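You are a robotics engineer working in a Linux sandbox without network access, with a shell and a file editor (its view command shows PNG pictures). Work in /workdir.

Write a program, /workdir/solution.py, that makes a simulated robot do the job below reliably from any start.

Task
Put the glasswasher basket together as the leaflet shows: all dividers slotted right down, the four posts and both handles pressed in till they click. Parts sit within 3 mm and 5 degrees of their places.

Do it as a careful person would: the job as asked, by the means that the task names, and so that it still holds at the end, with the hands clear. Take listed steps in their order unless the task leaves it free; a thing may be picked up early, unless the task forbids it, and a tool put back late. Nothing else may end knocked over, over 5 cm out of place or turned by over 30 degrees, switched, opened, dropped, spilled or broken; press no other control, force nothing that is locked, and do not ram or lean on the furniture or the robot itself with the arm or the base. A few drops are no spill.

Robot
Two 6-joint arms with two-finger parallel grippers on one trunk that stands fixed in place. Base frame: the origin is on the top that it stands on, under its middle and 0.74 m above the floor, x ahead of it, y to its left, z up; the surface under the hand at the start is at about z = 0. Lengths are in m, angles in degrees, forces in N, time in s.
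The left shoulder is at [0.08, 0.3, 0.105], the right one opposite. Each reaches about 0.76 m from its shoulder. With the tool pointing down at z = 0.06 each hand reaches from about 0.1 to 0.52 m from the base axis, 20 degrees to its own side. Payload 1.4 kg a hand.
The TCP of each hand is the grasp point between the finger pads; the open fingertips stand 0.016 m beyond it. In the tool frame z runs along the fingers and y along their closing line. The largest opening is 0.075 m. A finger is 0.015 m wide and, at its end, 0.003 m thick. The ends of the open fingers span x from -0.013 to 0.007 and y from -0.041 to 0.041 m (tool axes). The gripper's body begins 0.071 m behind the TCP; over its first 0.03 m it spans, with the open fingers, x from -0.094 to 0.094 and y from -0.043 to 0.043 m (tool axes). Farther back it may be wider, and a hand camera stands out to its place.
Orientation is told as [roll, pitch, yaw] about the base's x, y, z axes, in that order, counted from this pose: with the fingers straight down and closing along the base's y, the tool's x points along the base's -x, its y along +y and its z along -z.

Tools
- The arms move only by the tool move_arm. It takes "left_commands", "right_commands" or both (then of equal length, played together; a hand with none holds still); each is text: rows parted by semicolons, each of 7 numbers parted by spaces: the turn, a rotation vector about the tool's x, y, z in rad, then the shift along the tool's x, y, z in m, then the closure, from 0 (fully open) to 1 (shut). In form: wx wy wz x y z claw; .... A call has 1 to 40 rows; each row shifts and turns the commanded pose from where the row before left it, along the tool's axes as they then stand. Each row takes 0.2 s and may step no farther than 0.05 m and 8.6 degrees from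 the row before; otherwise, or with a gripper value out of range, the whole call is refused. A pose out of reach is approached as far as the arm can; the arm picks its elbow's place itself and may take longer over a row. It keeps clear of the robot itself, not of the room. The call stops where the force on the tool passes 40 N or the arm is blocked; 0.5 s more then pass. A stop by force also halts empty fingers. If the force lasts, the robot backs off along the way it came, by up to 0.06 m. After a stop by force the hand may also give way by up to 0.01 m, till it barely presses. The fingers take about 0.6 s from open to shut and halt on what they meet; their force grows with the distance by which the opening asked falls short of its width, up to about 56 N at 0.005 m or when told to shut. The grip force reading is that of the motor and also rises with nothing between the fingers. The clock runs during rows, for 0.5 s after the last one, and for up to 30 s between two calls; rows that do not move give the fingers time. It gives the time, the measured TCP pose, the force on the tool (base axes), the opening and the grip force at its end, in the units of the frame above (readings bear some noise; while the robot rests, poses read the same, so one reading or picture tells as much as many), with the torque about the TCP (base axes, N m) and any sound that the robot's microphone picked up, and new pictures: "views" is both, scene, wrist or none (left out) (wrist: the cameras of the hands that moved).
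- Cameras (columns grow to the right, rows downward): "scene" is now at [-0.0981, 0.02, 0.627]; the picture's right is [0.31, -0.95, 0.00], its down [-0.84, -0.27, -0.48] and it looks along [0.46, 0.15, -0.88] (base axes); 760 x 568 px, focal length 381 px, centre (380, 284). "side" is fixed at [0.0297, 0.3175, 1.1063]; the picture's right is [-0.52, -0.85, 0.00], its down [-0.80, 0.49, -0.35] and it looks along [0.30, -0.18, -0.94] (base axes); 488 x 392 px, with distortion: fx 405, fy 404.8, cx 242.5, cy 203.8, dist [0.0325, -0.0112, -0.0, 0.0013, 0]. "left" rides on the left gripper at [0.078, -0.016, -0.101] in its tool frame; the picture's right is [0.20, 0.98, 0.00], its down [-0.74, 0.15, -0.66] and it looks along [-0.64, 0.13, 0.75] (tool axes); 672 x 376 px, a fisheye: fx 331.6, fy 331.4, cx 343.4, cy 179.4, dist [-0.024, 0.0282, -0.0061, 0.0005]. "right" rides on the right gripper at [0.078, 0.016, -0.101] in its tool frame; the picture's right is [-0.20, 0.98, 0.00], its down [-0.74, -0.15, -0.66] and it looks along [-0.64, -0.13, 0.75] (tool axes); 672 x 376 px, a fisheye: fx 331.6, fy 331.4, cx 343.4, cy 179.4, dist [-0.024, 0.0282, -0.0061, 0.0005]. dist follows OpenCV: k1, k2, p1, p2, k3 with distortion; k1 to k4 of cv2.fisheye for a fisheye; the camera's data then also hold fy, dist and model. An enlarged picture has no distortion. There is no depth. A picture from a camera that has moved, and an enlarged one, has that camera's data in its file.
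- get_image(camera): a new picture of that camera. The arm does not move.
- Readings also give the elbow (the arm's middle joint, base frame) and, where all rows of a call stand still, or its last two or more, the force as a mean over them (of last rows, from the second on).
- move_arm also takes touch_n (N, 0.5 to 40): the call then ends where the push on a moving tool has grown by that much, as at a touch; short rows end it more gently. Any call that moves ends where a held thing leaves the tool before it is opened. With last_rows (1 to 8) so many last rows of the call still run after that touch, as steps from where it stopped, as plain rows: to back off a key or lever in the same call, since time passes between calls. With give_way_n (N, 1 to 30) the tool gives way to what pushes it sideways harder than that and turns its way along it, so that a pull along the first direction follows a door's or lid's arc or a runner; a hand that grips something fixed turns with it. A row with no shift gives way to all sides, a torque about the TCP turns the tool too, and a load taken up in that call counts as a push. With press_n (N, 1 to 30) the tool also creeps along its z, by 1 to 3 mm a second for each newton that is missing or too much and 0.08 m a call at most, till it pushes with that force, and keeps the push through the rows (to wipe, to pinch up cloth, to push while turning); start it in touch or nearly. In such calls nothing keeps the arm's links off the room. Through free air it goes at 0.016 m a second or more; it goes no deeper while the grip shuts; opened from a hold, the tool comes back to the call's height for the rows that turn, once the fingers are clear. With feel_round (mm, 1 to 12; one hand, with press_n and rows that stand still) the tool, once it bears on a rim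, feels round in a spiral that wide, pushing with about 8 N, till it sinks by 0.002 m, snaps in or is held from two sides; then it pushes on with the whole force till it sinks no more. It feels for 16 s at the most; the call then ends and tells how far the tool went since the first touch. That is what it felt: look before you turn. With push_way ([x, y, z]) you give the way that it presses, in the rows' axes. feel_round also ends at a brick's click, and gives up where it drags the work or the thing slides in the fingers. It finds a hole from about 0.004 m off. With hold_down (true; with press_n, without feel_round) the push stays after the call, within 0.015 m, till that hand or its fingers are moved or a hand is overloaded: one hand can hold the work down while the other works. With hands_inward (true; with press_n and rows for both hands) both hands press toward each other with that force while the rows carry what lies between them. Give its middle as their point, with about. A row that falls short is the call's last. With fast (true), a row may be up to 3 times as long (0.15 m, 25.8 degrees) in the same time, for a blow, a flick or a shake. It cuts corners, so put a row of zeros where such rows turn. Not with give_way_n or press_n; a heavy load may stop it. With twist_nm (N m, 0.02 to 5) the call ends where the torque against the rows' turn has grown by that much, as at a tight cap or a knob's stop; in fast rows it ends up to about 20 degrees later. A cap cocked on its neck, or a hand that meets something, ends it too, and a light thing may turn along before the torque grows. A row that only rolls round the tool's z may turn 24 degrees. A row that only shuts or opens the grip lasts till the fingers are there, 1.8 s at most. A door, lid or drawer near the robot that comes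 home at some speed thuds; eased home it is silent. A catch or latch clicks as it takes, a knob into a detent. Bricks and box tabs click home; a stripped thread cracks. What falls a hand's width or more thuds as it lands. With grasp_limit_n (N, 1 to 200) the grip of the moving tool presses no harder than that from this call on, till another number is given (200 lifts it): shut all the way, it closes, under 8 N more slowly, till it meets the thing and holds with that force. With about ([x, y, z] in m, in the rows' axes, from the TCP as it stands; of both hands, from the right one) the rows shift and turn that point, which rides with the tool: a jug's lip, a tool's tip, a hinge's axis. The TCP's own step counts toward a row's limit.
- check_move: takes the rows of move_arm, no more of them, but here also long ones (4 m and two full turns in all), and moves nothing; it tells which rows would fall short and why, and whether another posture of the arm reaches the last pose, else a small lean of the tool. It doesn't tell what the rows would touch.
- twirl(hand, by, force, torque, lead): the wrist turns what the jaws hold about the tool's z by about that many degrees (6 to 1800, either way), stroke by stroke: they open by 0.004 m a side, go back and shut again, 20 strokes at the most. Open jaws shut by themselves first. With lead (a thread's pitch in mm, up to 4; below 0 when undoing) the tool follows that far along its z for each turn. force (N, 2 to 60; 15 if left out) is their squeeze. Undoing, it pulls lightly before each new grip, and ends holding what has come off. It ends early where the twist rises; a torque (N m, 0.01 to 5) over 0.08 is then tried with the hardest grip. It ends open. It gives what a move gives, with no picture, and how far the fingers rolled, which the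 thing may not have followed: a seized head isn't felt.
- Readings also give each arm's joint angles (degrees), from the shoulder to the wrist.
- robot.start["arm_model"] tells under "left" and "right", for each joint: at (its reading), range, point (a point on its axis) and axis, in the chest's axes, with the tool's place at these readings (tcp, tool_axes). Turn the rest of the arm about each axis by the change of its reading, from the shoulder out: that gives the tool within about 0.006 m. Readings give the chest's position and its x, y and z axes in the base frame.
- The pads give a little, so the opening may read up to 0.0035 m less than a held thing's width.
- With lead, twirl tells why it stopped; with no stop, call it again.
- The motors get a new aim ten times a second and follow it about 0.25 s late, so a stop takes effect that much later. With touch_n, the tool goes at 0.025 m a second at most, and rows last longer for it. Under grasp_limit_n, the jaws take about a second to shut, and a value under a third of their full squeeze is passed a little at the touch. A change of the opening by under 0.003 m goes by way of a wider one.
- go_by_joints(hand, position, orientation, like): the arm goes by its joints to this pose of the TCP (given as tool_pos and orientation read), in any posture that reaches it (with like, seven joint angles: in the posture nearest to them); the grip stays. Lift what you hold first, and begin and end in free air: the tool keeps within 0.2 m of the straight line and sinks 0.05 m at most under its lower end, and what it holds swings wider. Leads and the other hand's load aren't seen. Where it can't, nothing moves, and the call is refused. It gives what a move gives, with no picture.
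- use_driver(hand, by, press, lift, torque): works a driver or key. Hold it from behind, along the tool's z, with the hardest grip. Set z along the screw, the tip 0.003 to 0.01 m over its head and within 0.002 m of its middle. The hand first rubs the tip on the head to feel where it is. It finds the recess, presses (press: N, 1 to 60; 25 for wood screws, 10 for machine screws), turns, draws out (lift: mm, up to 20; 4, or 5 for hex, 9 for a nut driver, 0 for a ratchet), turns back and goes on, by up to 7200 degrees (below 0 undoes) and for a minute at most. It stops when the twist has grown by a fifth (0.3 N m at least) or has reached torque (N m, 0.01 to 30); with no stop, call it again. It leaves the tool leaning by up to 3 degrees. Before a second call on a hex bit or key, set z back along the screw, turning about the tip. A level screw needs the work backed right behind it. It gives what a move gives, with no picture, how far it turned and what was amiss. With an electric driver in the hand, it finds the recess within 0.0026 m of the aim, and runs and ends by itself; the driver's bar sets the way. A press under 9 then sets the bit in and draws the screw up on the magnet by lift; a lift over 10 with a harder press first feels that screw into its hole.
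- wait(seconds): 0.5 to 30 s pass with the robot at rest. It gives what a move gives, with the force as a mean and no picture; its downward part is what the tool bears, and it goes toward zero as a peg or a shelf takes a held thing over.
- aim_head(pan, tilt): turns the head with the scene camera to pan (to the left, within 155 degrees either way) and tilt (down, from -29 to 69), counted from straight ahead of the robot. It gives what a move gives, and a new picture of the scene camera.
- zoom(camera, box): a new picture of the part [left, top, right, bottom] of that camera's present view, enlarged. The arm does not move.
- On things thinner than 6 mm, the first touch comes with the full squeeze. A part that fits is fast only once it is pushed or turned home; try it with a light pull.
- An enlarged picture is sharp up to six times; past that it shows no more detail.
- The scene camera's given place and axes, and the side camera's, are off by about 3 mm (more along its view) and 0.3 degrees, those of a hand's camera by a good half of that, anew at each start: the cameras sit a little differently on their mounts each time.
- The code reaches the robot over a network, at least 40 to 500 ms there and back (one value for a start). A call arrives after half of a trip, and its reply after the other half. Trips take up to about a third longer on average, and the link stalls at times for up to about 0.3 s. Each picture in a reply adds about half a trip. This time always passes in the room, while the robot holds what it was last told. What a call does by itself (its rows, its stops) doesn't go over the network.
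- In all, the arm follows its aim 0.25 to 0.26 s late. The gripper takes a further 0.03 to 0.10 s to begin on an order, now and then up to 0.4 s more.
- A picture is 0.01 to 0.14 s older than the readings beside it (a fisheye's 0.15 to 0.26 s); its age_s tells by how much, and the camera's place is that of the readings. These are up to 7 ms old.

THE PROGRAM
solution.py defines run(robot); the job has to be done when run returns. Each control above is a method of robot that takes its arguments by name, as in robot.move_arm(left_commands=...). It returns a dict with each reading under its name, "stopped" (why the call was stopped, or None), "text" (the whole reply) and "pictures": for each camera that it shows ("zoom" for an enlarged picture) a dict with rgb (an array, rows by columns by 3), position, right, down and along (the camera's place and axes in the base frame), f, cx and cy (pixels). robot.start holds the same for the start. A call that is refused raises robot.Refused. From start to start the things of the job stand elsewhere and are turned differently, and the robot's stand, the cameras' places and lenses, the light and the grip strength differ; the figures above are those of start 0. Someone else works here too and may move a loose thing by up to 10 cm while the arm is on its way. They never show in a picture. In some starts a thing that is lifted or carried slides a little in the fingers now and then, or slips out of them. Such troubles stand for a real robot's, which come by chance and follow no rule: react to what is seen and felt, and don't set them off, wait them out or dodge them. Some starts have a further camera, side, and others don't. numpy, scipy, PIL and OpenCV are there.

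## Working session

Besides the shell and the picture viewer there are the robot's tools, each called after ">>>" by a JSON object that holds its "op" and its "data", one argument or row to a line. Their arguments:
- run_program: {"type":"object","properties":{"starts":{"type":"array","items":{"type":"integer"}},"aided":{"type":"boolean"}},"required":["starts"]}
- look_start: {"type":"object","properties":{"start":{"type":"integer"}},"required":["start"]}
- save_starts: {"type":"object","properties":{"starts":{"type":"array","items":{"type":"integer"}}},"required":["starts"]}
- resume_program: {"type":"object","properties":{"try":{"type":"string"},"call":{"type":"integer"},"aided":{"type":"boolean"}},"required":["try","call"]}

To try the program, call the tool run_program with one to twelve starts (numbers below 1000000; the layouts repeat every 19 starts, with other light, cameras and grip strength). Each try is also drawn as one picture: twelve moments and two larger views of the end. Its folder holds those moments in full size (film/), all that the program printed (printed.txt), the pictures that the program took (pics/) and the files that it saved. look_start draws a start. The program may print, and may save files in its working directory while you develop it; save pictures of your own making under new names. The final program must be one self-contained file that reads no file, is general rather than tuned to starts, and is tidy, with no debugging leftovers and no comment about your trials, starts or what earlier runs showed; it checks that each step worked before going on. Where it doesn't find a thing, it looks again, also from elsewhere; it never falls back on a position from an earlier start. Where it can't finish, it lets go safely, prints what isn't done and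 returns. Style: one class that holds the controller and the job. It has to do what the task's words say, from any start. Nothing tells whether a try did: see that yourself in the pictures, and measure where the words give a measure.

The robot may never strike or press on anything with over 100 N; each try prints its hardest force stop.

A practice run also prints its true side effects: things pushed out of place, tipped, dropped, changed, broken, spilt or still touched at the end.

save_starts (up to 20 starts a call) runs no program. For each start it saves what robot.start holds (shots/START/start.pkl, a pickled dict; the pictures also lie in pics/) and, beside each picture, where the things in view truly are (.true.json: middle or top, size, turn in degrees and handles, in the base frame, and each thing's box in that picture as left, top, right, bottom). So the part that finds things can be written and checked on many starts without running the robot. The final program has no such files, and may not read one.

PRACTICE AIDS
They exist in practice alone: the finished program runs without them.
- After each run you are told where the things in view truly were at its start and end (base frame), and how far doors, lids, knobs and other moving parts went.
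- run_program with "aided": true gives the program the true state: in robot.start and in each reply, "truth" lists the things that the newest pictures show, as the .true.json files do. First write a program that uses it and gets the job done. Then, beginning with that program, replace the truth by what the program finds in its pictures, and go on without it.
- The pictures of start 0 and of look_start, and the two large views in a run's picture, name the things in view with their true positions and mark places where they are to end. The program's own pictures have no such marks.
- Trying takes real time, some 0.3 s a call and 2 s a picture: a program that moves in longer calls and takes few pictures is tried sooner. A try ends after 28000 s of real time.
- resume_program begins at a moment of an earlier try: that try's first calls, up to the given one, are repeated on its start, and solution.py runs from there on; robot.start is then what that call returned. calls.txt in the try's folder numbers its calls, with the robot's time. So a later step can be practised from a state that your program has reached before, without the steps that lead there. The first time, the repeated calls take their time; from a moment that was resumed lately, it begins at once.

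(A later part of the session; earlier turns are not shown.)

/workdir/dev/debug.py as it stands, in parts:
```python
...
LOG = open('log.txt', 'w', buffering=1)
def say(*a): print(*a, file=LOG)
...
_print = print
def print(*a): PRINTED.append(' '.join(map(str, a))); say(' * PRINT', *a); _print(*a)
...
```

```bash
cd /workdir && cat dev/debug.py && cat build.sh && wc -l src/*.py
```

```text
# ================================================================ debug
import time, pickle, traceback, os, sys
np.set_printoptions(precision=2, suppress=True, linewidth=220)
LOG = open('log.txt', 'w', buffering=1)
def say(*a): print(*a, file=LOG)
PRINTED = []
_print = print
def print(*a): PRINTED.append(' '.join(map(str, a))); say(' * PRINT', *a); _print(*a)
def overlay(view, m, T):
    im = cv2.resize(np.uint8(np.clip(view.image[:, :, ::-1], 0, 255)), None, fx=1.5, fy=1.5, interpolation=cv2.INTER_CUBIC)
    for u, f, e in zip(project(view, apply(T, m.points))[0], m.found, m.error):
        if np.abs(u).max() < 5000:
            cv2.circle(im, tuple(int(a) for a in ((u + .5) * 1.5 - .5) * 16), 18, (0, 255, 0) if f and abs(e) < 1 else (0, 255, 255) if f else (255, 0, 255), -1, cv2.LINE_AA, 4)
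    return im
_solve, COUNT = solve, [0]
os.makedirs('fits', exist_ok=True)
def solve(sightings, doubts, enough=.75, tries=4):
    t = time.process_time(); r = _solve(sightings, doubts, enough, tries); group = sightings[0][0]
    if doubts[0].sigma[0] < .11 * DEG and r.quality > .55: return r
    COUNT[0] += 1
    say('   fit %d %s q=%.2f %s %s' % (COUNT[0], group[0][0].name[:6], r.quality, r.shares, [int(m.telling.sum()) for m in r.matches]), *[np.round(np.r_[x[:3] / DEG, x[3:] / MM], 1) for x in r.state], 'cpu %.2f' % (time.process_time() - t))
    index = lambda k: next((i for i, x in enumerate(SHAPES) if x is k), None)
    names = lambda g: [(index(k), T) for k, T in g if index(k) is not None]
    pickle.dump(dict(truth=Spy.truth, doubts=[vars(d) for d in doubts], enough=enough, tries=tries, places=r.places, quality=r.quality, state=r.state,
        sightings=[(names(g), T, dict(call=v.call, gain=v.gain, pose=v.pose, focal=v.focal, centre=v.centre, things=names(v.things), balls=np.float32(v.balls)), n) for g, T, v, n in sightings]), open('fits/%03d.pkl' % COUNT[0], 'wb'))
    return r
SHAPES = [BASKET, LONG, CROSS, HANDLE, POST] + [k for r in RACKS for k, _ in r]
class Spy:
    truth = None
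    def __init__(s, robot): s.robot = robot; s.start = robot.start; s.Refused = robot.Refused; s.n = 0; s.pics = 0
    def __getattr__(s, name):
        def call(**k):
            r = getattr(s.robot, name)(**k); s.n += 1; s.last = r
            if name == 'zoom' and r.get('truth'): Spy.truth = {**(Spy.truth or {}), k['camera']: r['truth']}
            return r
        return call
def desc(g): return '(%d,%d,%d)' % (round(g[0, 3] * 1e3), round(g[2, 3] * 1e3), round(np.degrees(np.arccos(min(1, -g[2, 2])))))
class Debug(BasketAssembly):
    def __init__(s, robot): super().__init__(Spy(robot)); s.moves = []
    def note(s, *v): say(' *', *[np.round(a * 1e3, 1).tolist() if isinstance(a, np.ndarray) and v[0] == 'align' else round(float(a), 4) if isinstance(a, float) else a for a in v])
    def miss(s, arm, local, *a, **k):
        r = super().miss(arm, local, *a, **k); s.note('align', r[0], 'lean %.1f' % (r[1] / DEG)); return r
    def inspect(s, kind, guesses):
        r = super().inspect(kind, guesses); s.note('align', 'inspect', kind.name, len(guesses), None if r is None else apply(inv(guesses[0]) @ r, kind.ends) - kind.ends); return r
    def view(s, camera, picture, correction):
        v = super().view(camera, picture, correction); v.call = s.robot.n; v.gain = s.gains[camera]; return v
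    def play(s, arm, commands, rest=2, **o):
        commands = list(commands); want = commands[-1] if commands else arm.command
        try: return super().play(arm, commands, rest, **o)
        finally: s.played(arm, commands, want, o)
    def played(s, arm, commands, want, o):
        st = s.state; M = s.reading(arm); h = arm.side
        extra = [l for l in st['text'].split('\n') if 'reach' in l or not l.startswith(('left', 'right', 'chest', 'head', 'time_s'))]
        say('  #%d %s t=%.0f n=%d p %s lag %s %s F %s w %.4f q %s' % (s.robot.n, h[0], st['time_s'], len(commands), M[:3, 3] * 1e3, (want - M)[:3, 3] * 1e3, turn_of(want @ inv(M)) / DEG, st[h + '_force'], st[h + '_gripper_width'], np.round(s.joints(arm) / DEG)), o or '', extra or '')
        s.moves.append((s.robot.n, h, want, {k: v for k, v in st.items() if k != 'pictures'}))
def traced(name):
    def f(s, *a, **k):
        if name not in ('learn_hand', 'route', 'plan'): say(name, '#%d' % s.robot.n, *[getattr(x, 'name', getattr(x, 'side', '')) or (x[:3, 3] * 1e3 if isinstance(x, np.ndarray) and x.shape == (4, 4) else '') for x in a])
        t = time.process_time()
        if name in ('fetch', 'enter', 'recover'): s.snapshot()
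        if name == 'recover': pass
        r = getattr(BasketAssembly, name)(s, *a, **k)
        if name == 'plan': say('  plan', r.arm.side, desc(r.grip), 'cost %.1f' % r.cost, r.pose[:3, 3] * 1e3, 'to', r.place[:3, 3] * 1e3, 'RELAY' * (r.goal is not r.place), 'cpu %.1f' % (time.process_time() - t))
        if name == 'learn_hand': say('  hand', a[0].twist / DEG, a[0].offset * 1e3)
        if name == 'route' and time.process_time() - t > 2: say('  route cpu %.1f' % (time.process_time() - t))
        return r
    return f
for _n in 'survey install fetch plan enter slot_down press_home get_in_step release lift seek put_back find_basket search_pan park learn_hand route calibrate recover'.split():
    if hasattr(BasketAssembly, _n): setattr(Debug, _n, traced(_n))
KINDS = {k.name: k for k in (BASKET, LONG, CROSS, HANDLE, POST)}
PLACES = [p for _, ps in STEPS for p in ps]
class _P(pickle.Pickler):
    def persistent_id(s, o): return next((str(i) for i, k in enumerate(SHAPES + PLACES) if k is o), None)
class _U(pickle.Unpickler):
    def persistent_load(s, n): return (SHAPES + PLACES)[int(n)]
def snapshot(s):
    d = {k: v for k, v in s.__dict__.items() if k not in ('robot', 'moves', 'state', 'pictures', 'failures')}
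    d['pictures'] = {c: {**p, 'rgb': p['rgb'].shape} for c, p in s.pictures.items()}
    _P(open('fits/state%04d.pkl' % s.robot.n, 'wb')).dump(d)
def restore(robot, run, call):
    s = Debug.__new__(Debug); s.__dict__.update(_U(open('/workdir/runs/%s/fits/state%04d.pkl' % (run, call), 'rb')).load())
    for p in s.pictures.values(): p['rgb'] = np.zeros(p['rgb'], np.uint8)
    s.robot = Spy(robot); s.robot.n = call; s.moves = []; s.failures = (RuntimeError, robot.Refused); s.state = s.robot.wait(seconds=.5); return s
Debug.snapshot = snapshot
def guarded(job, f):
    t = time.time()
    try: f()
    except Exception as e: say(traceback.format_exc()); print('ERR', repr(e)[:200])
    say('cpu %.0f real %.0f' % (time.process_time(), time.time() - t)); print('seated', len(job.seated)); pickle.dump(job.moves, open('moves.pkl', 'wb'))
def run(robot):
    job = Debug(robot); guarded(job, job.run)
def shot(name, view): cv2.imwrite(name + '.jpg', np.uint8(np.clip(view.image[:, :, ::-1], 0, 255)), [1, 90])
#!/bin/bash
# build.sh [debug|final]: joins the sources into core.py and writes solution.py
cd /workdir; cat src/[a-z]_*.py > dev/core.py
if [ "$1" = final ]; then cp dev/core.py solution.py; elif [ -n "$1" ]; then cat dev/core.py dev/debug.py > solution.py; [ -f "dev/$1.py" ] && [ "$1" != debug ] && cat "dev/$1.py" >> solution.py; fi; true
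   71 src/a_geometry.py
  185 src/b_shapes.py
  286 src/c_vision.py
  142 src/d_arms.py
  425 src/e_job.py
  287 src/f_steps.py
 1396 total
```

```bash
cd /workdir && python3 - <<'E'
s=open('dev/debug.py').read()
s=s.replace("def say(*a): print(*a, file=LOG)\nPRINTED = []\n_print = print\n","_print = print\ndef say(*a): _print(*a, file=LOG)\nPRINTED = []\n")
open('dev/debug.py','w').write(s)
E
./build.sh debug; cat src/a_geometry.py src/b_shapes.py
```

```text
"""Puts the glasswasher basket together: long dividers, cross dividers, handles, posts.

Things are found by their colour and measured by fitting the edges of their known shapes to
pictures.  The same fits tell where each hand truly is, which its readings do not.  A part
that no single arm can both fetch and fit is first stood in a place that both reach.  Poses are 4 x 4
matrices in metres; the drawings of the shapes are in millimetres.
"""
from contextlib import suppress
from functools import reduce
from itertools import product
from types import SimpleNamespace as Record

import cv2
import numpy as np
from scipy.optimize import linear_sum_assignment
from scipy.spatial.transform import Rotation

MM = 1e-3
DEG = np.pi / 180
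X, Y, Z = np.eye(3)
SIGNS = (-1, 1)


# ---------------------------------------------------------------- poses

def unit(v):
    return v / (np.linalg.norm(v, axis=-1, keepdims=True) + 1e-12)


def dot(a, b):
    return (a * b).sum(-1)


def pose(place=(0, 0, 0), turn=(0, 0, 0)):
    """Pose, or array of poses, from a place and a rotation vector."""
    place, turn = np.broadcast_arrays(np.array(place, float), np.array(turn, float))
    T = np.zeros(place.shape[:-1] + (4, 4))
    rotations = Rotation.from_rotvec(turn.reshape(-1, 3).copy()).as_matrix()
    T[..., :3, :3] = rotations.reshape(place.shape + (3,))
    T[..., :3, 3] = place
    T[..., 3, 3] = 1
    return T


def turn_of(T):
    return Rotation.from_matrix(T[..., :3, :3]).as_rotvec()


def frame(place, axes):
    return pose(place, Rotation.from_matrix(np.transpose(axes)).as_rotvec())


def apply(T, points):
    return np.asarray(points) @ np.swapaxes(T[..., :3, :3], -1, -2) + (
        T[:3, 3] if T.ndim == 2 else T[..., None, :3, 3])


def flat(x, y, z=0, yaw=0):
    return pose(np.multiply((x, y, z), MM), yaw * DEG * Z)


def between(A, B, step, angle=6 * DEG):
    """Poses on the straight way from A to B, without A."""
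    shift, turn = (inv(A) @ B)[:3, 3], turn_of(inv(A) @ B)
    count = int(max(np.linalg.norm(shift) / step, np.linalg.norm(turn) / angle)) + 1
    share = np.arange(1, count + 1)[:, None] / count
    return list(A @ pose(share * shift, share * turn))


inv = np.linalg.inv
HAND_DOWN = pose(turn=np.pi * Y)


# ---------------------------------------------------------------- shapes
# An edge sample holds its place, its direction, the normals of the two faces that meet in it
# and the radius by which it is rounded.  A box holds its middle and its half sizes.

def along(corners, step):
    """Places and directions along an anticlockwise outline."""
    corners = np.array(corners, float)
    samples = []
    for a, b in zip(corners, np.roll(corners, -1, 0)):
        count = round(np.linalg.norm(b - a) / step)
        samples += [np.r_[a + (b - a) * (i + .5) / count, unit(b - a)] for i in range(count)]
    return np.array(samples)


def round_hole(x, y, radius, count):
    angle = (np.arange(count) + .5) * 2 * np.pi / count
    cos, sin = np.cos(angle), np.sin(angle)
    return np.c_[x + radius * cos, y + radius * sin, sin, -cos]


def rectangle(x, y, half_x, half_y):
    return [(x + a * half_x, y + b * half_y) for a, b in ((-1, -1), (1, -1), (1, 1), (-1, 1))]


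def mirrored(half):
    return half + [(-x, z) for x, z in half[::-1]]


def plate(outline, holes, half, rounding=0):
    """Edges and inside test of an upright plate."""
    def lifted(flat_vectors):
        return flat_vectors[:, :1] * X + flat_vectors[:, 1:2] * Z

    samples = np.vstack([along(outline, 4)] + [round_hole(*hole, 8) for hole in holes])
    places, ways = lifted(samples), lifted(samples[:, 2:])
    edges = [np.r_[place + side * (half - rounding) * Y - rounding * out, way, out, side * Y, rounding]
             for place, way, out in zip(places, ways, np.cross(Y, ways)) for side in SIGNS]
    corners = lifted(np.array(outline))
    normals = np.cross(Y, unit(np.roll(corners, -1, 0) - corners))
    edges += [np.r_[corner + y * Y - rounding * (a + b), Y, a, b, rounding]
              for corner, a, b in zip(corners, np.roll(normals, 1, 0), normals) if np.cross(b, a)[1] > 0
              for y in np.linspace(-half, half, int(half / 2) + 4)[1:-1]]
    mask = np.zeros((400, 1600), np.uint8)
    cv2.fillPoly(mask, [np.int32(np.array(outline) * 4 + (800, 40))], 1)
    for x, z, radius in holes:
        cv2.circle(mask, (int(x * 4 + 800), int(z * 4 + 40)), int(radius * 4), 0, -1)

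    def inside(p):
        column = np.clip(p[..., 0] * 4 + 800.5, 0, 1599).astype(int)
        row = np.clip(p[..., 2] * 4 + 40.5, 0, 399).astype(int)
        return (mask[row, column] > 0) & (np.abs(p[..., 1]) < half)
    return np.array(edges), inside


def turned(profile, x=0):
    """Edges and inside test of an upright round thing; the profile lists (radius, height)."""
    profile = np.array(profile, float)
    steps = np.diff(profile, axis=0)
    normals = unit(steps[:, ::-1] * (1, -1))
    edges = []
    for cos, sin, *_ in round_hole(0, 0, 1, 24):
        plane = np.array([(cos, sin, 0), Z])
        edges += [np.r_[x * X + corner @ plane, -sin, cos, 0, a @ plane, b @ plane, 0]
                  for corner, a, b in zip(profile[1:], normals, normals[1:])
                  if a[0] * b[1] > a[1] * b[0]]
    for (radius, low), (flare, height) in zip(profile, steps):
        if flare == 0:
            edges += [np.r_[x, 0, z, Z, a, np.cross(Z, a), radius]
                      for z in np.arange(low + 1, low + height, 2) for a in (X, Y, -X, -Y)]

    def inside(p):
        heights = profile[:, 1] + 1e-6 * np.arange(len(profile))
        return np.hypot(p[..., 0] - x, p[..., 1]) < np.interp(p[..., 2], heights, profile[:, 0])
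    return np.array(edges), inside


def shape(name, colour, bodies, boxes, spots, **more):
    """Spots are places on the thing that show its colour."""
    edges = np.vstack([edges for edges, _ in bodies])
    edges[:, [0, 1, 2, 12]] *= MM
    return Record(name=name, colour=colour, edges=edges, boxes=np.array(boxes) * MM,
                  inside=[inside for _, inside in bodies if inside],
                  spots=np.array(spots) * MM, **more)


def part(name, colour, bodies, boxes, spots, thickness, holds, tilts, turns, **more):
    """A part with its grips (poses of the hand on it), its symmetries and balls that fill it."""
    grips = [flat(x, 0, z) @ pose(turn=-tilt * DEG * Y) @ HAND_DOWN
             for (x, z), tilt in product(holds, tilts)]
    balls = []
    for x, _, z, half_x, half_y, half_z in boxes:
        spread = [np.linspace(-1, 1, int(half / 12) + 2) * max(half - half_y, 0)
                  for half in (half_x, half_z)]
        balls += [(x + a, 0, z + b, half_y) for a, b in product(*spread)]
    return shape(name, colour, bodies, boxes, spots, thickness=thickness * MM,
                 grips=np.array(grips), balls=np.unique(balls, axis=0) * MM,
                 turns=np.array([flat(0, 0, 0, 360 * i / turns) for i in range(turns)]), **more)


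def divider(name, colour, half, slots, slots_up, cells, holds):
    notch = [(-5.5, 0), (-2.4, 7), (-2.4, 30), (2.4, 30), (2.4, 7), (5.5, 0)]
    cuts = [(slot + x, z) for slot in slots for x, z in notch]
    end = [(half - 2.7, 0), (half, 57), (half - 3, 60)]
    outline = end + [(x, 60 - z) for x, z in cuts[::-1]] if slots_up else cuts + end
    holes = [(cell + x, z, 5.5) for cell in cells for x in (-13, 13) for z in (22, 38)]
    spots = [(x, 0, z) for x in np.linspace(6 - half, half - 6, 5) for z in (12, 55)]
    return part(name, colour, [plate(mirrored(outline), holes, 2)], [(0, 0, 30, half, 2, 30)],
                spots, 4, [(x, 53) for x in holds], range(0, 51, 10), 2,
                pins=False, ends=np.outer(SIGNS, half * MM * X), entry=66 * MM)


def handle():
    outline = mirrored([(47.1, 52), (47.1, 16), (62.7, 16), (62.7, 66)])
    pin = [(0, 0), (3.2, 0), (4.3, 2), (4.3, 16), (0, 16)]
    bodies = [plate(outline, [], 6.8, 2.4)] + [turned(pin, side * 55) for side in SIGNS]
    boxes = [(0, 0, 59, 63, 7, 7)] + [(side * 55, 0, 33, 8, 7, 33) for side in SIGNS]
    spots = [(x, 0, z) for x in (-57, 57) for z in (35, 61)] + [(x, 0, 61) for x in (-20, 20)]
    return part('handle', 'red', bodies, boxes, spots, 14,
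                [(x, 63) for x in range(-56, 57, 8)], (0, 10, 20, 30, 40, 50, 57, 63), 2,
                pins=True, ends=np.outer(SIGNS, 55 * MM * X), entry=16 * MM)


def post():
    profile = [(0, 0), (4, 0), (5.2, 2), (5.2, 16), (9.4, 16), (10, 16.6),
               (10, 84.5), (5, 85), (4, 92), (0, 92)]
    return part('post', 'green', [turned(profile)], [(0, 0, 46, 10, 10, 46)],
                [(0, 0, z) for z in (30, 55, 80)], 20,
                [(0, z) for z in (46, 61, 76)], range(10, 61, 10), 24,
                pins=True, ends=np.zeros((1, 3)), entry=16 * MM)


def rack(half_length, half_width, top, slots=()):
    """A dark bar in a pan, with slots or holes for the parts."""
    ends = [-half_length, *(slot + side * 2.6 for slot in slots for side in SIGNS), half_length]
    boxes = [((a + b) / 2, 0, top / 2 + 2, (b - a) / 2, half_width, top / 2 - 2)
             for a, b in zip(ends[::2], ends[1::2])]
    bodies = [plate(rectangle(x, z, half_x, half_z), [], half_y) for x, _, z, half_x, half_y, half_z in boxes]
    return shape('rack', 'dark', bodies, boxes, [(x, 0, top) for x in np.linspace(-.9, .9, 4) * half_length])


def basket():
    """The edges of the basket are those of the faces that look up."""
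    outer, inner = along(rectangle(0, 0, 185.2, 142.5), 6), along(rectangle(0, 0, 169.1, 126.6), 6)
    rim = np.vstack([outer, inner * (1, 1, -1, -1)])
    rim = rim[(np.abs(rim[:, 0]) < 158) | (np.abs(rim[:, 1]) < 116)]
    sockets = np.vstack([round_hole(a * x, b * y, radius, 16) for a, b in product(SIGNS, SIGNS)
                         for x, y, radius in ((174, 131.5, 5.5), (177, 55, 4.6))])
    floor = np.vstack([along(rectangle((i - 7) * 22.53, (j - 5.5) * 21.08, 7.87, 7.37), 15)
                       for i, j in product(range(15), range(12))]) * (1, 1, -1, -1)
    edges = [(x, y, z, dx, dy, 0, dy, -dx, 0, 0, 0, 1, 0)
             for samples, z in ((rim, 71.7), (sockets, 72), (floor, 6)) for x, y, dx, dy in samples]
    boxes = []
    for side in SIGNS:
        boxes += [(0, side * 134.5, 36, 184.5, 7.5, 35), (side * 177, 0, 36, 7.5, 142, 35)]
        boxes += [(x, side * 122, 38, 7, 5, 32) for x in CROSS_LINES]
        boxes += [(side * 164, y, 38, 5, 7, 32) for y in LONG_LINES]
    spots = [(x, y, z) for x, y, *_ in along(rectangle(0, 0, 178, 136), 45) for z in (10, 72)]
    return shape('basket', 'beige', [(np.array(edges), None)], boxes, spots)


LONG_LINES, CROSS_LINES = (-42.2, 42.2), (-101.4, -33.8, 33.8, 101.4)
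BASKET, HANDLE, POST = basket(), handle(), post()
LONG = divider('long divider', 'white', 167, CROSS_LINES[2:], True, (-134.2, -67.6, 0, 67.6, 134.2),
               (-125, -80, -55, -15, 0, 15, 55, 80, 125))
CROSS = divider('cross divider', 'blue', 123, LONG_LINES[1:], False, (-83.5, 0, 83.5),
                (-85, -65, -18, 0, 18, 65, 85))

# The leaflet's steps, each with the places of its parts in the basket.
STEPS = [(LONG, [flat(0, y, 6) for y in LONG_LINES]),
         (CROSS, [flat(x, 0, 6, 90) for x in CROSS_LINES]),
         (HANDLE, [flat(x, 0, 56, 90) for x in (-177, 177)]),
         (POST, [flat(a * 174, b * 131.5, 56) for a, b in product(SIGNS, SIGNS)])]

# The racks of the two pans, and how they hold the parts.
ROW = (-67.5, -22.5, 22.5, 67.5)
RACKS = [[(rack(160, 12, 22), flat(0, 55))]
         + [(rack(40.5, 7.8, 24, (-25, 25)), flat(x, -40, 0, 90)) for x in (-70, 70)],
         [(rack(85, 13.7, 22), flat(140, 0, 0, 90))]
         + [(rack(83.3, 8, 23.5, ROW), flat(x, 0, 0, 90)) for x in (-125, 40)]]
STOCKS = [[(LONG, flat(0, y, 4)) for y in (-65, -15)] + [(HANDLE, flat(x, 55, 6)) for x in (-85, 85)],
          [(CROSS, flat(-43, y, 4)) for y in ROW] + [(POST, flat(140, y, 6)) for y in ROW]]
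PAN = Record(boxes=np.array([(0, 0, 2, 185, 100, 2)] + [(0, side * 96, 12, 185, 4, 12) for side in SIGNS]
                            + [(side * 181, 0, 12, 4, 100, 12) for side in SIGNS]) * MM)
```

```bash
cd /workdir && cat src/c_vision.py src/d_arms.py
```

```text
# ---------------------------------------------------------------- pictures
# A group is a list of (shape, pose) that move as one.  A view is an undistorted picture with
# its camera, and with the things (a group) and balls that may hide something in it.

def camera_pose(picture):
    return frame(picture['position'], [picture['right'], picture['down'], picture['along']])


def white_balance(rgb):
    """Channel gains that make the commonest near-grey tone grey."""
    pixels = rgb[::4, ::4].reshape(-1, 3).astype(float)
    pixels = pixels[(pixels.min(1) > 50) & (pixels.max(1) < 245)]
    tones = pixels / pixels.mean(1, keepdims=True)
    grey = np.ones(3)
    for share in (60, 40, 30):
        off = np.linalg.norm(tones - grey, axis=1)
        grey = np.median(tones[off <= np.percentile(off, share)], axis=0)
    return np.float32(1 / grey)


def tint(rgb, colour):
    """How well pixels show a colour; from about 1 up they do."""
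    r, g, b = np.moveaxis(rgb, -1, 0)
    light = (r + g + b) / 3 + 12
    if colour == 'beige':
        redness = (r - g) / light
        return np.minimum(((r + g) / 2 - b) / light / .12,
                          np.minimum(redness / .06 + 1.6, (.36 - redness) / .1))
    if colour == 'white':
        return np.minimum(2 - np.ptp(rgb, axis=-1) / light / .14, light / 100)
    if colour == 'dark':
        return np.minimum(2 - light / 130, 2 - np.ptp(rgb, axis=-1) / light / .3)
    if colour == 'red':
        return (r - np.maximum(g, b)) / light / .5
    if colour == 'green':
        return (g - np.maximum(r, b)) / light / .18
    return (b - np.maximum(r, g)) / light / .2


def project(view, points):
    local = apply(inv(view.pose), points)
    return local[..., :2] / np.maximum(local[..., 2:], MM) * view.focal + view.centre, local


def placed(T, group):
    return [(thing, T @ local) for thing, local in group]


def corners_of(group):
    signs = np.array(list(product(SIGNS, repeat=3)))
    return np.vstack([apply(T, box[:3] + signs * box[3:]) for thing, T in group for box in thing.boxes])


def hidden(points, eye, things=(), balls=()):
    """Which points have a thing or a ball between them and the eye."""
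    result = np.zeros(len(points), bool)
    for thing, T in things:
        start = apply(inv(T), points)
        ray = (apply(inv(T), eye) - start + 1e-12)[:, None]
        low, high = ((thing.boxes[:, :3] + side * thing.boxes[:, 3:] - start[:, None]) / ray
                     for side in SIGNS)
        enter, leave = np.minimum(low, high).max(2), np.maximum(low, high).min(2)
        result |= (np.maximum(enter, 0) < np.minimum(leave, 1)).any(1)
    if len(balls):
        middles, reach = balls[:, :3] - eye, np.linalg.norm(points - eye, axis=1)
        depth = unit(points - eye) @ middles.T
        near = dot(middles, middles) - depth ** 2 < balls[:, 3] ** 2
        result |= (near & (depth > .04) & (depth < reach[:, None])).any(1)
    return result


def outline(thing, eye):
    """Place, direction and outward side of the edges that bound a thing as seen from the eye."""
    edges = thing.edges
    sight = unit(eye - edges[:, :3])
    a, b = dot(sight, edges[:, 6:9]), dot(sight, edges[:, 9:12])
    if thing is BASKET:
        edges = edges[(b > .15) & ~hidden(edges[:, :3], eye, [(thing, pose())])]
        return edges[:, :3], edges[:, 3:6], edges[:, 6:9]
    edges, sight, a, b = (values[a * b < 0] for values in (edges, sight, a, b))
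    out = unit(np.abs(b)[:, None] * edges[:, 6:9] + np.abs(a)[:, None] * edges[:, 9:12])
    points = edges[:, :3] + edges[:, 12:] * out
    steps = np.outer(SIGNS, np.geomspace(.8, 130, 26)).reshape(-1, 1)
    rays = (points / MM + (.6 + .45 * edges[:, 12:] / MM) * out)[:, None] + steps * sight[:, None]
    free = ~np.any([inside(rays).any(1) for inside in thing.inside], axis=0)
    return points[free], edges[free, 3:6], out[free]


def visible_edges(group, T, view):
    """The outlines that a view may show of a group at T, in the group's own frame.  The telling
    ones, by which a fit is judged, are those that are surely in sight."""
    eye, rows = view.pose[:3, 3], []
    cores = view.balls - np.maximum(view.balls - .01, 0) * (0, 0, 0, .4)
    for index, (thing, local) in enumerate(group):
        points, direction, out = outline(thing, apply(inv(T @ local), eye))
        others = view.things + placed(T, group[:index] + group[index + 1:])
        places = apply(T @ local, points)
        free = ~hidden(places, eye, others, cores)
        telling = ((points[:, 2] > .05) | (thing is not BASKET)) & ~hidden(places, eye, balls=view.balls)
        rows.append(np.c_[apply(local, points), direction @ local[:3, :3].T, out @ local[:3, :3].T,
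                          np.full(len(points), index), telling][free])
    return np.vstack(rows)


def match_edges(group, edges, T, view, width):
    """Looks across each edge, up to width away, for the border of its thing's colour."""
    pixels, local = project(view, apply(T, edges[:, :3]))
    tangent, outward = (project(view, apply(T, edges[:, :3] + 1e-4 * edges[:, i:i + 3]))[0] - pixels
                        for i in (3, 6))
    tangent = unit(tangent)
    normal = tangent[:, ::-1] * (-1, 1)
    spread = dot(outward, normal)
    limit = np.array(view.image.shape[1::-1]) - 4
    seen = (local[:, 2] > .02) & ((pixels > 3) & (pixels < limit)).all(1) & (np.abs(spread) > .04)
    normal = (normal * np.sign(spread)[:, None])[seen]
    edges, pixels, tangent = edges[seen], pixels[seen], tangent[seen]
    reach = np.clip(width * view.focal / local[seen, 2], 2, 24)
    match = Record(points=edges[:, :3], normal=normal, pixels=pixels, reach=reach,
                   owner=edges[:, 9].astype(int), telling=edges[:, 10] > 0, found=reach < 0)
    if not len(edges):
        return match
    offsets = np.arange(-2 * int(reach.max()) - 5, 2 * int(reach.max()) + 6) / 2
    across = pixels[:, None] + offsets[:, None] * normal[:, None]
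    profile = sum(cv2.remap(view.image, np.float32(across + step * tangent[:, None]), None,
                            cv2.INTER_CUBIC, borderMode=cv2.BORDER_REPLICATE) for step in (-.7, .7)) / 2
    change = profile[:, 4:-2] - profile[:, 2:-4]
    slope = np.sqrt(np.einsum('ijk,ijk->ij', change, change))
    offsets = offsets[3:-3]
    peak = (slope > np.roll(slope, 1, 1)) & (slope >= np.roll(slope, -1, 1)) & (slope > 4)
    peak &= np.abs(offsets) <= reach[:, None]
    peak[:, [0, -1]] = False
    row, column = np.nonzero(peak)
    inside, outside = profile[row, column], profile[row, column + 6]
    merit = np.sqrt(np.minimum(slope[row, column], 40)) * np.exp(-(offsets[column] / reach[row]) ** 2)
    for index, (thing, _) in enumerate(group):
        own = match.owner[row] == index
        within = tint(inside[own], thing.colour)
        if thing is BASKET:
            merit[own] *= (within > .7) & ((inside[own] - outside[own]) @ (.5, .5, -1) > 0)
        else:
            merit[own] *= (within > .8) * np.where(tint(outside[own], thing.colour) < .8 * within, 1, .25)
    score = np.zeros_like(slope)
    score[row, column] = merit
    best = np.maximum(score.argmax(1), 1)
    a, b, c = (slope[np.arange(len(best)), best + i] for i in (-1, 0, 1))
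    offset = offsets[best] + np.clip((a - c) / np.minimum(a - 2 * b + c, -1e-6), -1, 1) / 4
    match.pixels, match.found = pixels + offset[:, None] * normal, score.max(1) > 0
    return match


def doubt(axes, turn, shift):
    """How far something may be turned (degrees) and shifted (mm) in the frame axes."""
    return Record(axes=axes, sigma=np.r_[np.ones(3) * turn * DEG, np.ones(3) * shift * MM])


def moved(sightings, doubts, state):
    """The move for each doubt, and the pose that each sighting's group then has."""
    moves = [d.axes @ pose(state[..., i, 3:], state[..., i, :3]) @ inv(d.axes) for i, d in enumerate(doubts)]
    return moves, [reduce(np.matmul, [*map(np.linalg.matrix_power, moves, senses), guess])
                   for _, guess, _, senses in sightings]


def refine(sightings, doubts, state):
    """Finds the moves, one for each doubt, that lay the edges of the sightings on those seen.

    A sighting is a group, its guessed pose, a view, and for each doubt whether it moves the
    group (1), the camera (-1) or neither against the other (0).
    """
    weight = np.diag(np.hstack([d.sigma for d in doubts]) ** -2.)
    moves, places = moved(sightings, doubts, state)
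    for width in (8, 5, 3, 1.5, 1):
        if width in (8, 1.5):
            edges = [visible_edges(group, T, view) for (group, _, view, _), T in zip(sightings, places)]
        matches = [match_edges(group, e, T, view, width * MM)
                   for (group, _, view, _), e, T in zip(sightings, edges, places)]
        for _ in range(3):
            matrix, vector = weight.copy(), weight @ state.ravel()
            for (_, _, view, senses), m, T in zip(sightings, matches, places):
                points = apply(T, m.points)
                pixels, local = project(view, points)
                depth = np.maximum(local[:, 2:], MM)
                m.error = dot(pixels - m.pixels, m.normal)
                pull = np.c_[m.normal, -dot(m.normal, local[:, :2] / depth)] * view.focal / depth
                pull = pull @ view.pose[:3, :3].T
                slopes = np.hstack([sense * values @ d.axes[:3, :3] for sense, d in zip(senses, doubts)
                                    for values in (np.cross(points - d.axes[:3, 3], pull), pull)])
                trust = m.found / (1 + (4 * m.error / m.reach) ** 2) / np.maximum(1, m.reach / 3) ** 2
                matrix += slopes.T @ (slopes * trust[:, None])
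                vector += slopes.T @ (trust * m.error)
            state = state - np.linalg.solve(matrix, vector).reshape(-1, 6)
            moves, places = moved(sightings, doubts, state)
    for m in matches:
        m.hit = m.found & (np.abs(m.error) < .4 * m.reach + .2)
    hits, seen = np.array([((m.hit & m.telling).sum(), m.telling.sum()) for m in matches]).T
    shares = hits / np.maximum(seen, 20)
    quality = np.average(shares, weights=np.minimum(seen, 50) + 1)
    return Record(moves=moves, pose=places[0], places=places, state=state, matches=matches, shares=shares,
                  quality=quality, merit=quality - .003 * np.sum(state.ravel() ** 2 @ weight))


def beginnings(sightings, doubts):
    """Of many random moves, those that lay the shapes best on their colours."""
    probes = []
    for group, guess, view, _ in sightings:
        edges = visible_edges(group, guess, view)
        pixels, local = project(view, apply(guess, edges[:, :3]))
        size = np.array(view.image.shape[1::-1])
        edges = edges[(np.abs(pixels / size - .5) < .6).all(1) & (local[:, 2] > .02) & (edges[:, 10] > 0)]
        small = cv2.resize(view.image, None, fx=.25, fy=.25, interpolation=cv2.INTER_AREA)
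        masks = []
        for thing, _ in group:
            mask = np.clip(tint(small, thing.colour), 0, 1)
            if thing is BASKET:
                mask *= small.mean(2) / (np.percentile(mask * small.mean(2), 97) + 1)
            masks.append(cv2.GaussianBlur(mask, (0, 0), 1.5))
        probes.append((edges[::len(edges) // 120 + 1], np.array(masks), view))
    random, sigma = np.random.default_rng(0), np.array([d.sigma for d in doubts])
    best = np.zeros((80, len(doubts), 6))
    for spread in (1, .4, .25, .15):
        states = np.repeat(best, 25, 0) + spread * random.normal(size=(2000, len(doubts), 6))
        score = -.002 * (states ** 2).sum((1, 2))
        for (edges, masks, view), T in zip(probes, moved(sightings, doubts, states * sigma)[1]):
            for side in SIGNS:
                pixels = project(view, apply(T, edges[:, :3] + side * .005 * edges[:, 6:9]))[0] / 4
                column, row = np.moveaxis(np.clip(pixels, 0, np.array(masks.shape[:0:-1]) - 1).astype(int), -1, 0)
                score -= side * masks[edges[:, 9].astype(int), row, column].sum(1) / max(len(edges), 20)
        best = states[np.argsort(-score)[:len(best)]]
    chosen = []
    for state in best:
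        if all(np.abs(state - other).max() > .6 for other in chosen):
            chosen.append(state)
    return chosen * sigma


def solve(sightings, doubts, enough=.75, tries=4):
    """The best of several refinements."""
    best = refine(sightings, doubts, np.zeros((len(doubts), 6)))
    if best.quality < enough:
        for state in beginnings(sightings, doubts)[:tries]:
            best = max(best, refine(sightings, doubts, state), key=lambda result: result.merit)
            if best.quality >= enough:
                break
    return best


def fit(group, view, guess, turn, shift, **options):
    """The pose of a group near a guess."""
    return solve([(group, guess, view, [1])], [doubt(guess, turn, shift)], **options)


def search(group, view, count=4):
    """The likeliest poses on the table for a group, judged by where its colours show."""
    cell, border = .005, 45
    xs, ys = np.arange(-.3, 1.15, cell), np.arange(-1, 1.1, cell)
    ground = np.stack(np.meshgrid(xs, ys, [0], indexing='ij'), -1)[:, :, 0]
    covered = np.ones(view.image.shape[:2], np.float32)
    if view.things:
        hull = cv2.convexHull(np.int32(project(view, corners_of(view.things))[0]))
        cv2.fillConvexPoly(covered, hull, 0)
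    light = view.image.mean(2) + 12
    darker = np.minimum(4 - 4 * light / cv2.blur(light, (25, 25)), tint(view.image, 'dark')) / 2
    layers, spots = {}, []
    for thing, local in group:
        for x, y, z in apply(local, thing.spots):
            key = thing.colour, round(z, 3)
            if key not in layers:
                mask = darker if thing.colour == 'dark' else 2 * tint(view.image, thing.colour) - 1
                mask = np.clip(mask, 0, 1) * covered
                layer = cv2.remap(mask, np.float32(project(view, ground + z * Z)[0]), None, cv2.INTER_LINEAR)
                layers[key] = cv2.GaussianBlur(layer, (0, 0), .7) * (.1 if thing.colour == 'white' else 1)
            spots.append((layers[key], complex(x, y) / cell))
    peaks = []
    for yaw in np.arange(0, 360, 3) * DEG:
        score = np.zeros((len(xs) - 2 * border, len(ys) - 2 * border), np.float32)
        for layer, spot in spots:
            spot = spot * np.exp(1j * yaw) + border * (1 + 1j)
            score += layer[round(spot.real):, round(spot.imag):][:score.shape[0], :score.shape[1]]
        i, j = np.unravel_index(score.argmax(), score.shape)
        peaks.append((score[i, j], pose(ground[i + border, j + border], yaw * Z)))
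    chosen = []
    for _, T in sorted(peaks, key=lambda peak: -peak[0]):
        if len(chosen) < count and all(np.abs(T - other).max() > .08 for other in chosen):
            chosen.append(T)
    return chosen


# ---------------------------------------------------------------- arms

JOINTS = [0, 1, 3, 4, 5, 6]
STIFFNESS = np.array([80, 80, 80, 10, 10, 10])  # N m per radian


def arm_geometry(start, side):
    model = start['arm_model'][side]
    chest = frame(start['chest position'], start['chest axes'])
    arm = Record(side=side, sign=1 if side == 'left' else -1,
                 at=np.radians(model['at'])[JOINTS], limits=np.radians(model['range'])[JOINTS],
                 points=apply(chest, np.array(model['point'])[JOINTS]),
                 axes=unit(np.array(model['axis'])[JOINTS]) @ chest[:3, :3].T,
                 tool=chest @ frame(model['tcp'], model['tool_axes']))
    base, shoulder, elbow, cuff, wrist, roll = arm.points
    arm.wrist = wrist + arm.axes[4] * dot(roll - wrist, arm.axes[4])
    arm.straight = arm.at[2] - np.arccos(dot(unit(elbow - shoulder), unit(cuff - elbow)))
    arm.limits += np.array([1, -1]) * DEG
    arm.limits[2, 0] = arm.straight + 9 * DEG
    motor = unit(wrist - arm.wrist)
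    links = [(0, base * (1, 1, .5), shoulder, 2, .06), (1, shoulder, elbow, 5, .045),
             (2, elbow, cuff, 5, .045), (3, cuff, arm.wrist, 2, .042),
             (3, arm.wrist + .05 * motor, arm.wrist + .075 * motor, 2, .04)]
    arm.links = [(link, np.c_[np.linspace(a, b, count), [radius] * count])
                 for link, a, b, count, radius in links]
    return arm


def link_poses(arm, q):
    T = pose(turn=(q - arm.at)[..., None] * arm.axes)
    T[..., :3, 3] = arm.points - (T[..., :3, :3] @ arm.points[..., None])[..., 0]
    for i in range(1, 6):
        T[..., i, :, :] = T[..., i - 1, :, :] @ T[..., i, :, :]
    return T


def tool_at(arm, q):
    return link_poses(arm, q)[..., 5, :, :] @ arm.tool


def jacobian(arm, q):
    """Shift and turn of the tool for a turn of each joint."""
    links = link_poses(arm, q)
    axes = (links[:, :3, :3] @ arm.axes[..., None])[..., 0]
    points = apply(links, arm.points[:, None])[:, 0]
    return np.c_[np.cross(axes, (links[5] @ arm.tool)[:3, 3] - points), axes].T


def joints_for(arm, tools):
    """Joint angles, with the elbow up, for tool poses or as near to them as the arm gets."""
    def in_plane(vector, normal):
        return dot(vector, np.cross(normal, Z)) - 1j * vector[..., 2]

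    motion = tools @ inv(arm.tool)
    rotation = motion[..., :3, :3]
    base, shoulder, elbow, cuff = arm.points[:4]
    pitch_axis, swing_axis, roll_axis = arm.axes[3:]
    wrist = rotation @ arm.wrist + motion[..., :3, 3] - base
    normal = unit(np.cross(Z, wrist))
    roll = rotation @ roll_axis
    swing = unit(np.cross(normal, roll))
    root, upper, fore, neck, ahead = in_plane(np.array(
        [shoulder - base, elbow - shoulder, cuff - elbow, arm.wrist - cuff, swing_axis]), pitch_axis)
    pitch = in_plane(swing, normal) / ahead
    span = in_plane(wrist, normal) - root - neck * pitch
    bend = (np.abs(span) ** 2 - abs(upper) ** 2 - abs(fore) ** 2) / (2 * abs(upper * fore))
    bend = np.arccos(np.clip(bend, -1, np.cos(arm.limits[2, 0] - arm.straight))) - np.angle(fore / upper)
    lean = np.angle(span) - np.angle(upper + fore * np.exp(1j * bend))
    own = (swing[..., None, :] @ rotation)[..., 0, :]
    q = arm.at + np.stack([
        np.arctan2(np.cross(pitch_axis, normal) @ arm.axes[0], normal @ pitch_axis),
        lean, bend, np.angle(pitch) - lean - bend,
        np.arccos(np.clip(dot(normal, roll), -1, 1)) - np.arccos(dot(pitch_axis, roll_axis)),
        np.arctan2(np.cross(own, swing_axis) @ roll_axis, own @ swing_axis)], -1)
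    return np.clip((q + np.pi) % (2 * np.pi) - np.pi, *arm.limits.T)


def slack(arm, q):
    """Degrees left to the nearest joint limit; 2 mm of stretch or of room ahead of the base count as one."""
    room = np.minimum(q - arm.limits[:, 0], arm.limits[:, 1] - q) / DEG
    stretch = np.cos((arm.limits[2, 0] - arm.straight) / 2) - np.cos((q[..., 2] - arm.straight) / 2)
    links = link_poses(arm, q)
    wrist = apply(links[..., 3, :, :], [arm.wrist])[..., 0, :] - arm.points[0]
    ahead = dot(wrist, links[..., 0, :3, :3] @ np.cross(arm.axes[1], Z))
    room[..., 4] -= 12
    return np.minimum(room.min(-1), np.minimum(stretch * .51, ahead - .05) / .002)


def hand_balls(sign, opening):
    """Balls (place, radius) that fill a gripper and its camera, in the tool's frame."""
    balls = []
    for z, far, count in ((14, -5, 4), (9, -12, 4), (3, -19, 4), (-6, -29, 5),
                          (-17, -43, 5), (-31, -64, 5), (-46, -90, 6)):
        radius = 1.5 + .18 * (16 - z)
        balls += [(x, side * (opening / MM / 2 + radius), z, radius) for side in SIGNS
                  for x in np.linspace(8 - radius, far + radius, count)]
    balls += [(x, y, -71, 15) for x in (-79, -55, -30, -6) for y in (-29, 0, 29)]
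    balls += [(-44, 0, z, 31) for z in (-105, -135)] + [(-78, 0, -96, 19)]
    balls += [(x, -sign * 12, -115, 9) for x in (0, 20, 40, 60)] + [(86, -sign * 16, -111, 18)]
    return np.array(balls) * MM


def carried(T, balls):
    places = apply(T, balls[:, :3])
    return np.concatenate([places, np.broadcast_to(balls[:, 3:], places.shape[:-1] + (1,))], -1)


def link_balls(arm, q):
    links = link_poses(arm, q)
    return np.concatenate([carried(links[..., i, :, :], balls) for i, balls in arm.links], -2)


def gap(balls, others):
    """Least distance between sets of balls."""
    a, b = balls[..., :3], others[..., :3]
    squares = dot(a, a)[..., None] + dot(b, b)[..., None, :] - 2 * a @ np.swapaxes(b, -1, -2)
    return (np.sqrt(np.abs(squares)) - balls[..., 3:] - others[..., None, :, 3]).min((-1, -2))


def clearance(balls, things):
    """Least distance from each set of balls to the table and the things, up to 5 cm."""
    every = np.float32(balls.reshape(-1, 4))
    room = np.minimum(every[:, 2] - every[:, 3], .05)
    for thing, T in things:
        local = apply(np.float32(inv(T)), every[:, :3])
        low = (thing.boxes[:, :3] - thing.boxes[:, 3:]).min(0) - .05
        high = (thing.boxes[:, :3] + thing.boxes[:, 3:]).max(0) + .05
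        near = np.flatnonzero(np.maximum(low - local, local - high).max(1) < every[:, 3])
        beyond = np.abs(local[near, None] - thing.boxes[:, :3]) - thing.boxes[:, 3:]
        apart = np.linalg.norm(np.maximum(beyond, 0), axis=2) + np.minimum(beyond.max(2), 0)
        room[near] = np.minimum(room[near], apart.min(1) - every[near, 3])
    return room.reshape(balls.shape[:-1]).min(-1)


def corrected(arm, tools, sense=1):
    """True poses of the hand for poses as read (sense 1), or the other way round (sense -1)."""
    wrist = link_poses(arm, joints_for(arm, tools))[..., 4, :3, :3]
    result = pose(turn=sense * wrist @ arm.twist) @ tools
    result[..., :3, 3] = tools[..., :3, 3] + sense * arm.offset
    return result
```

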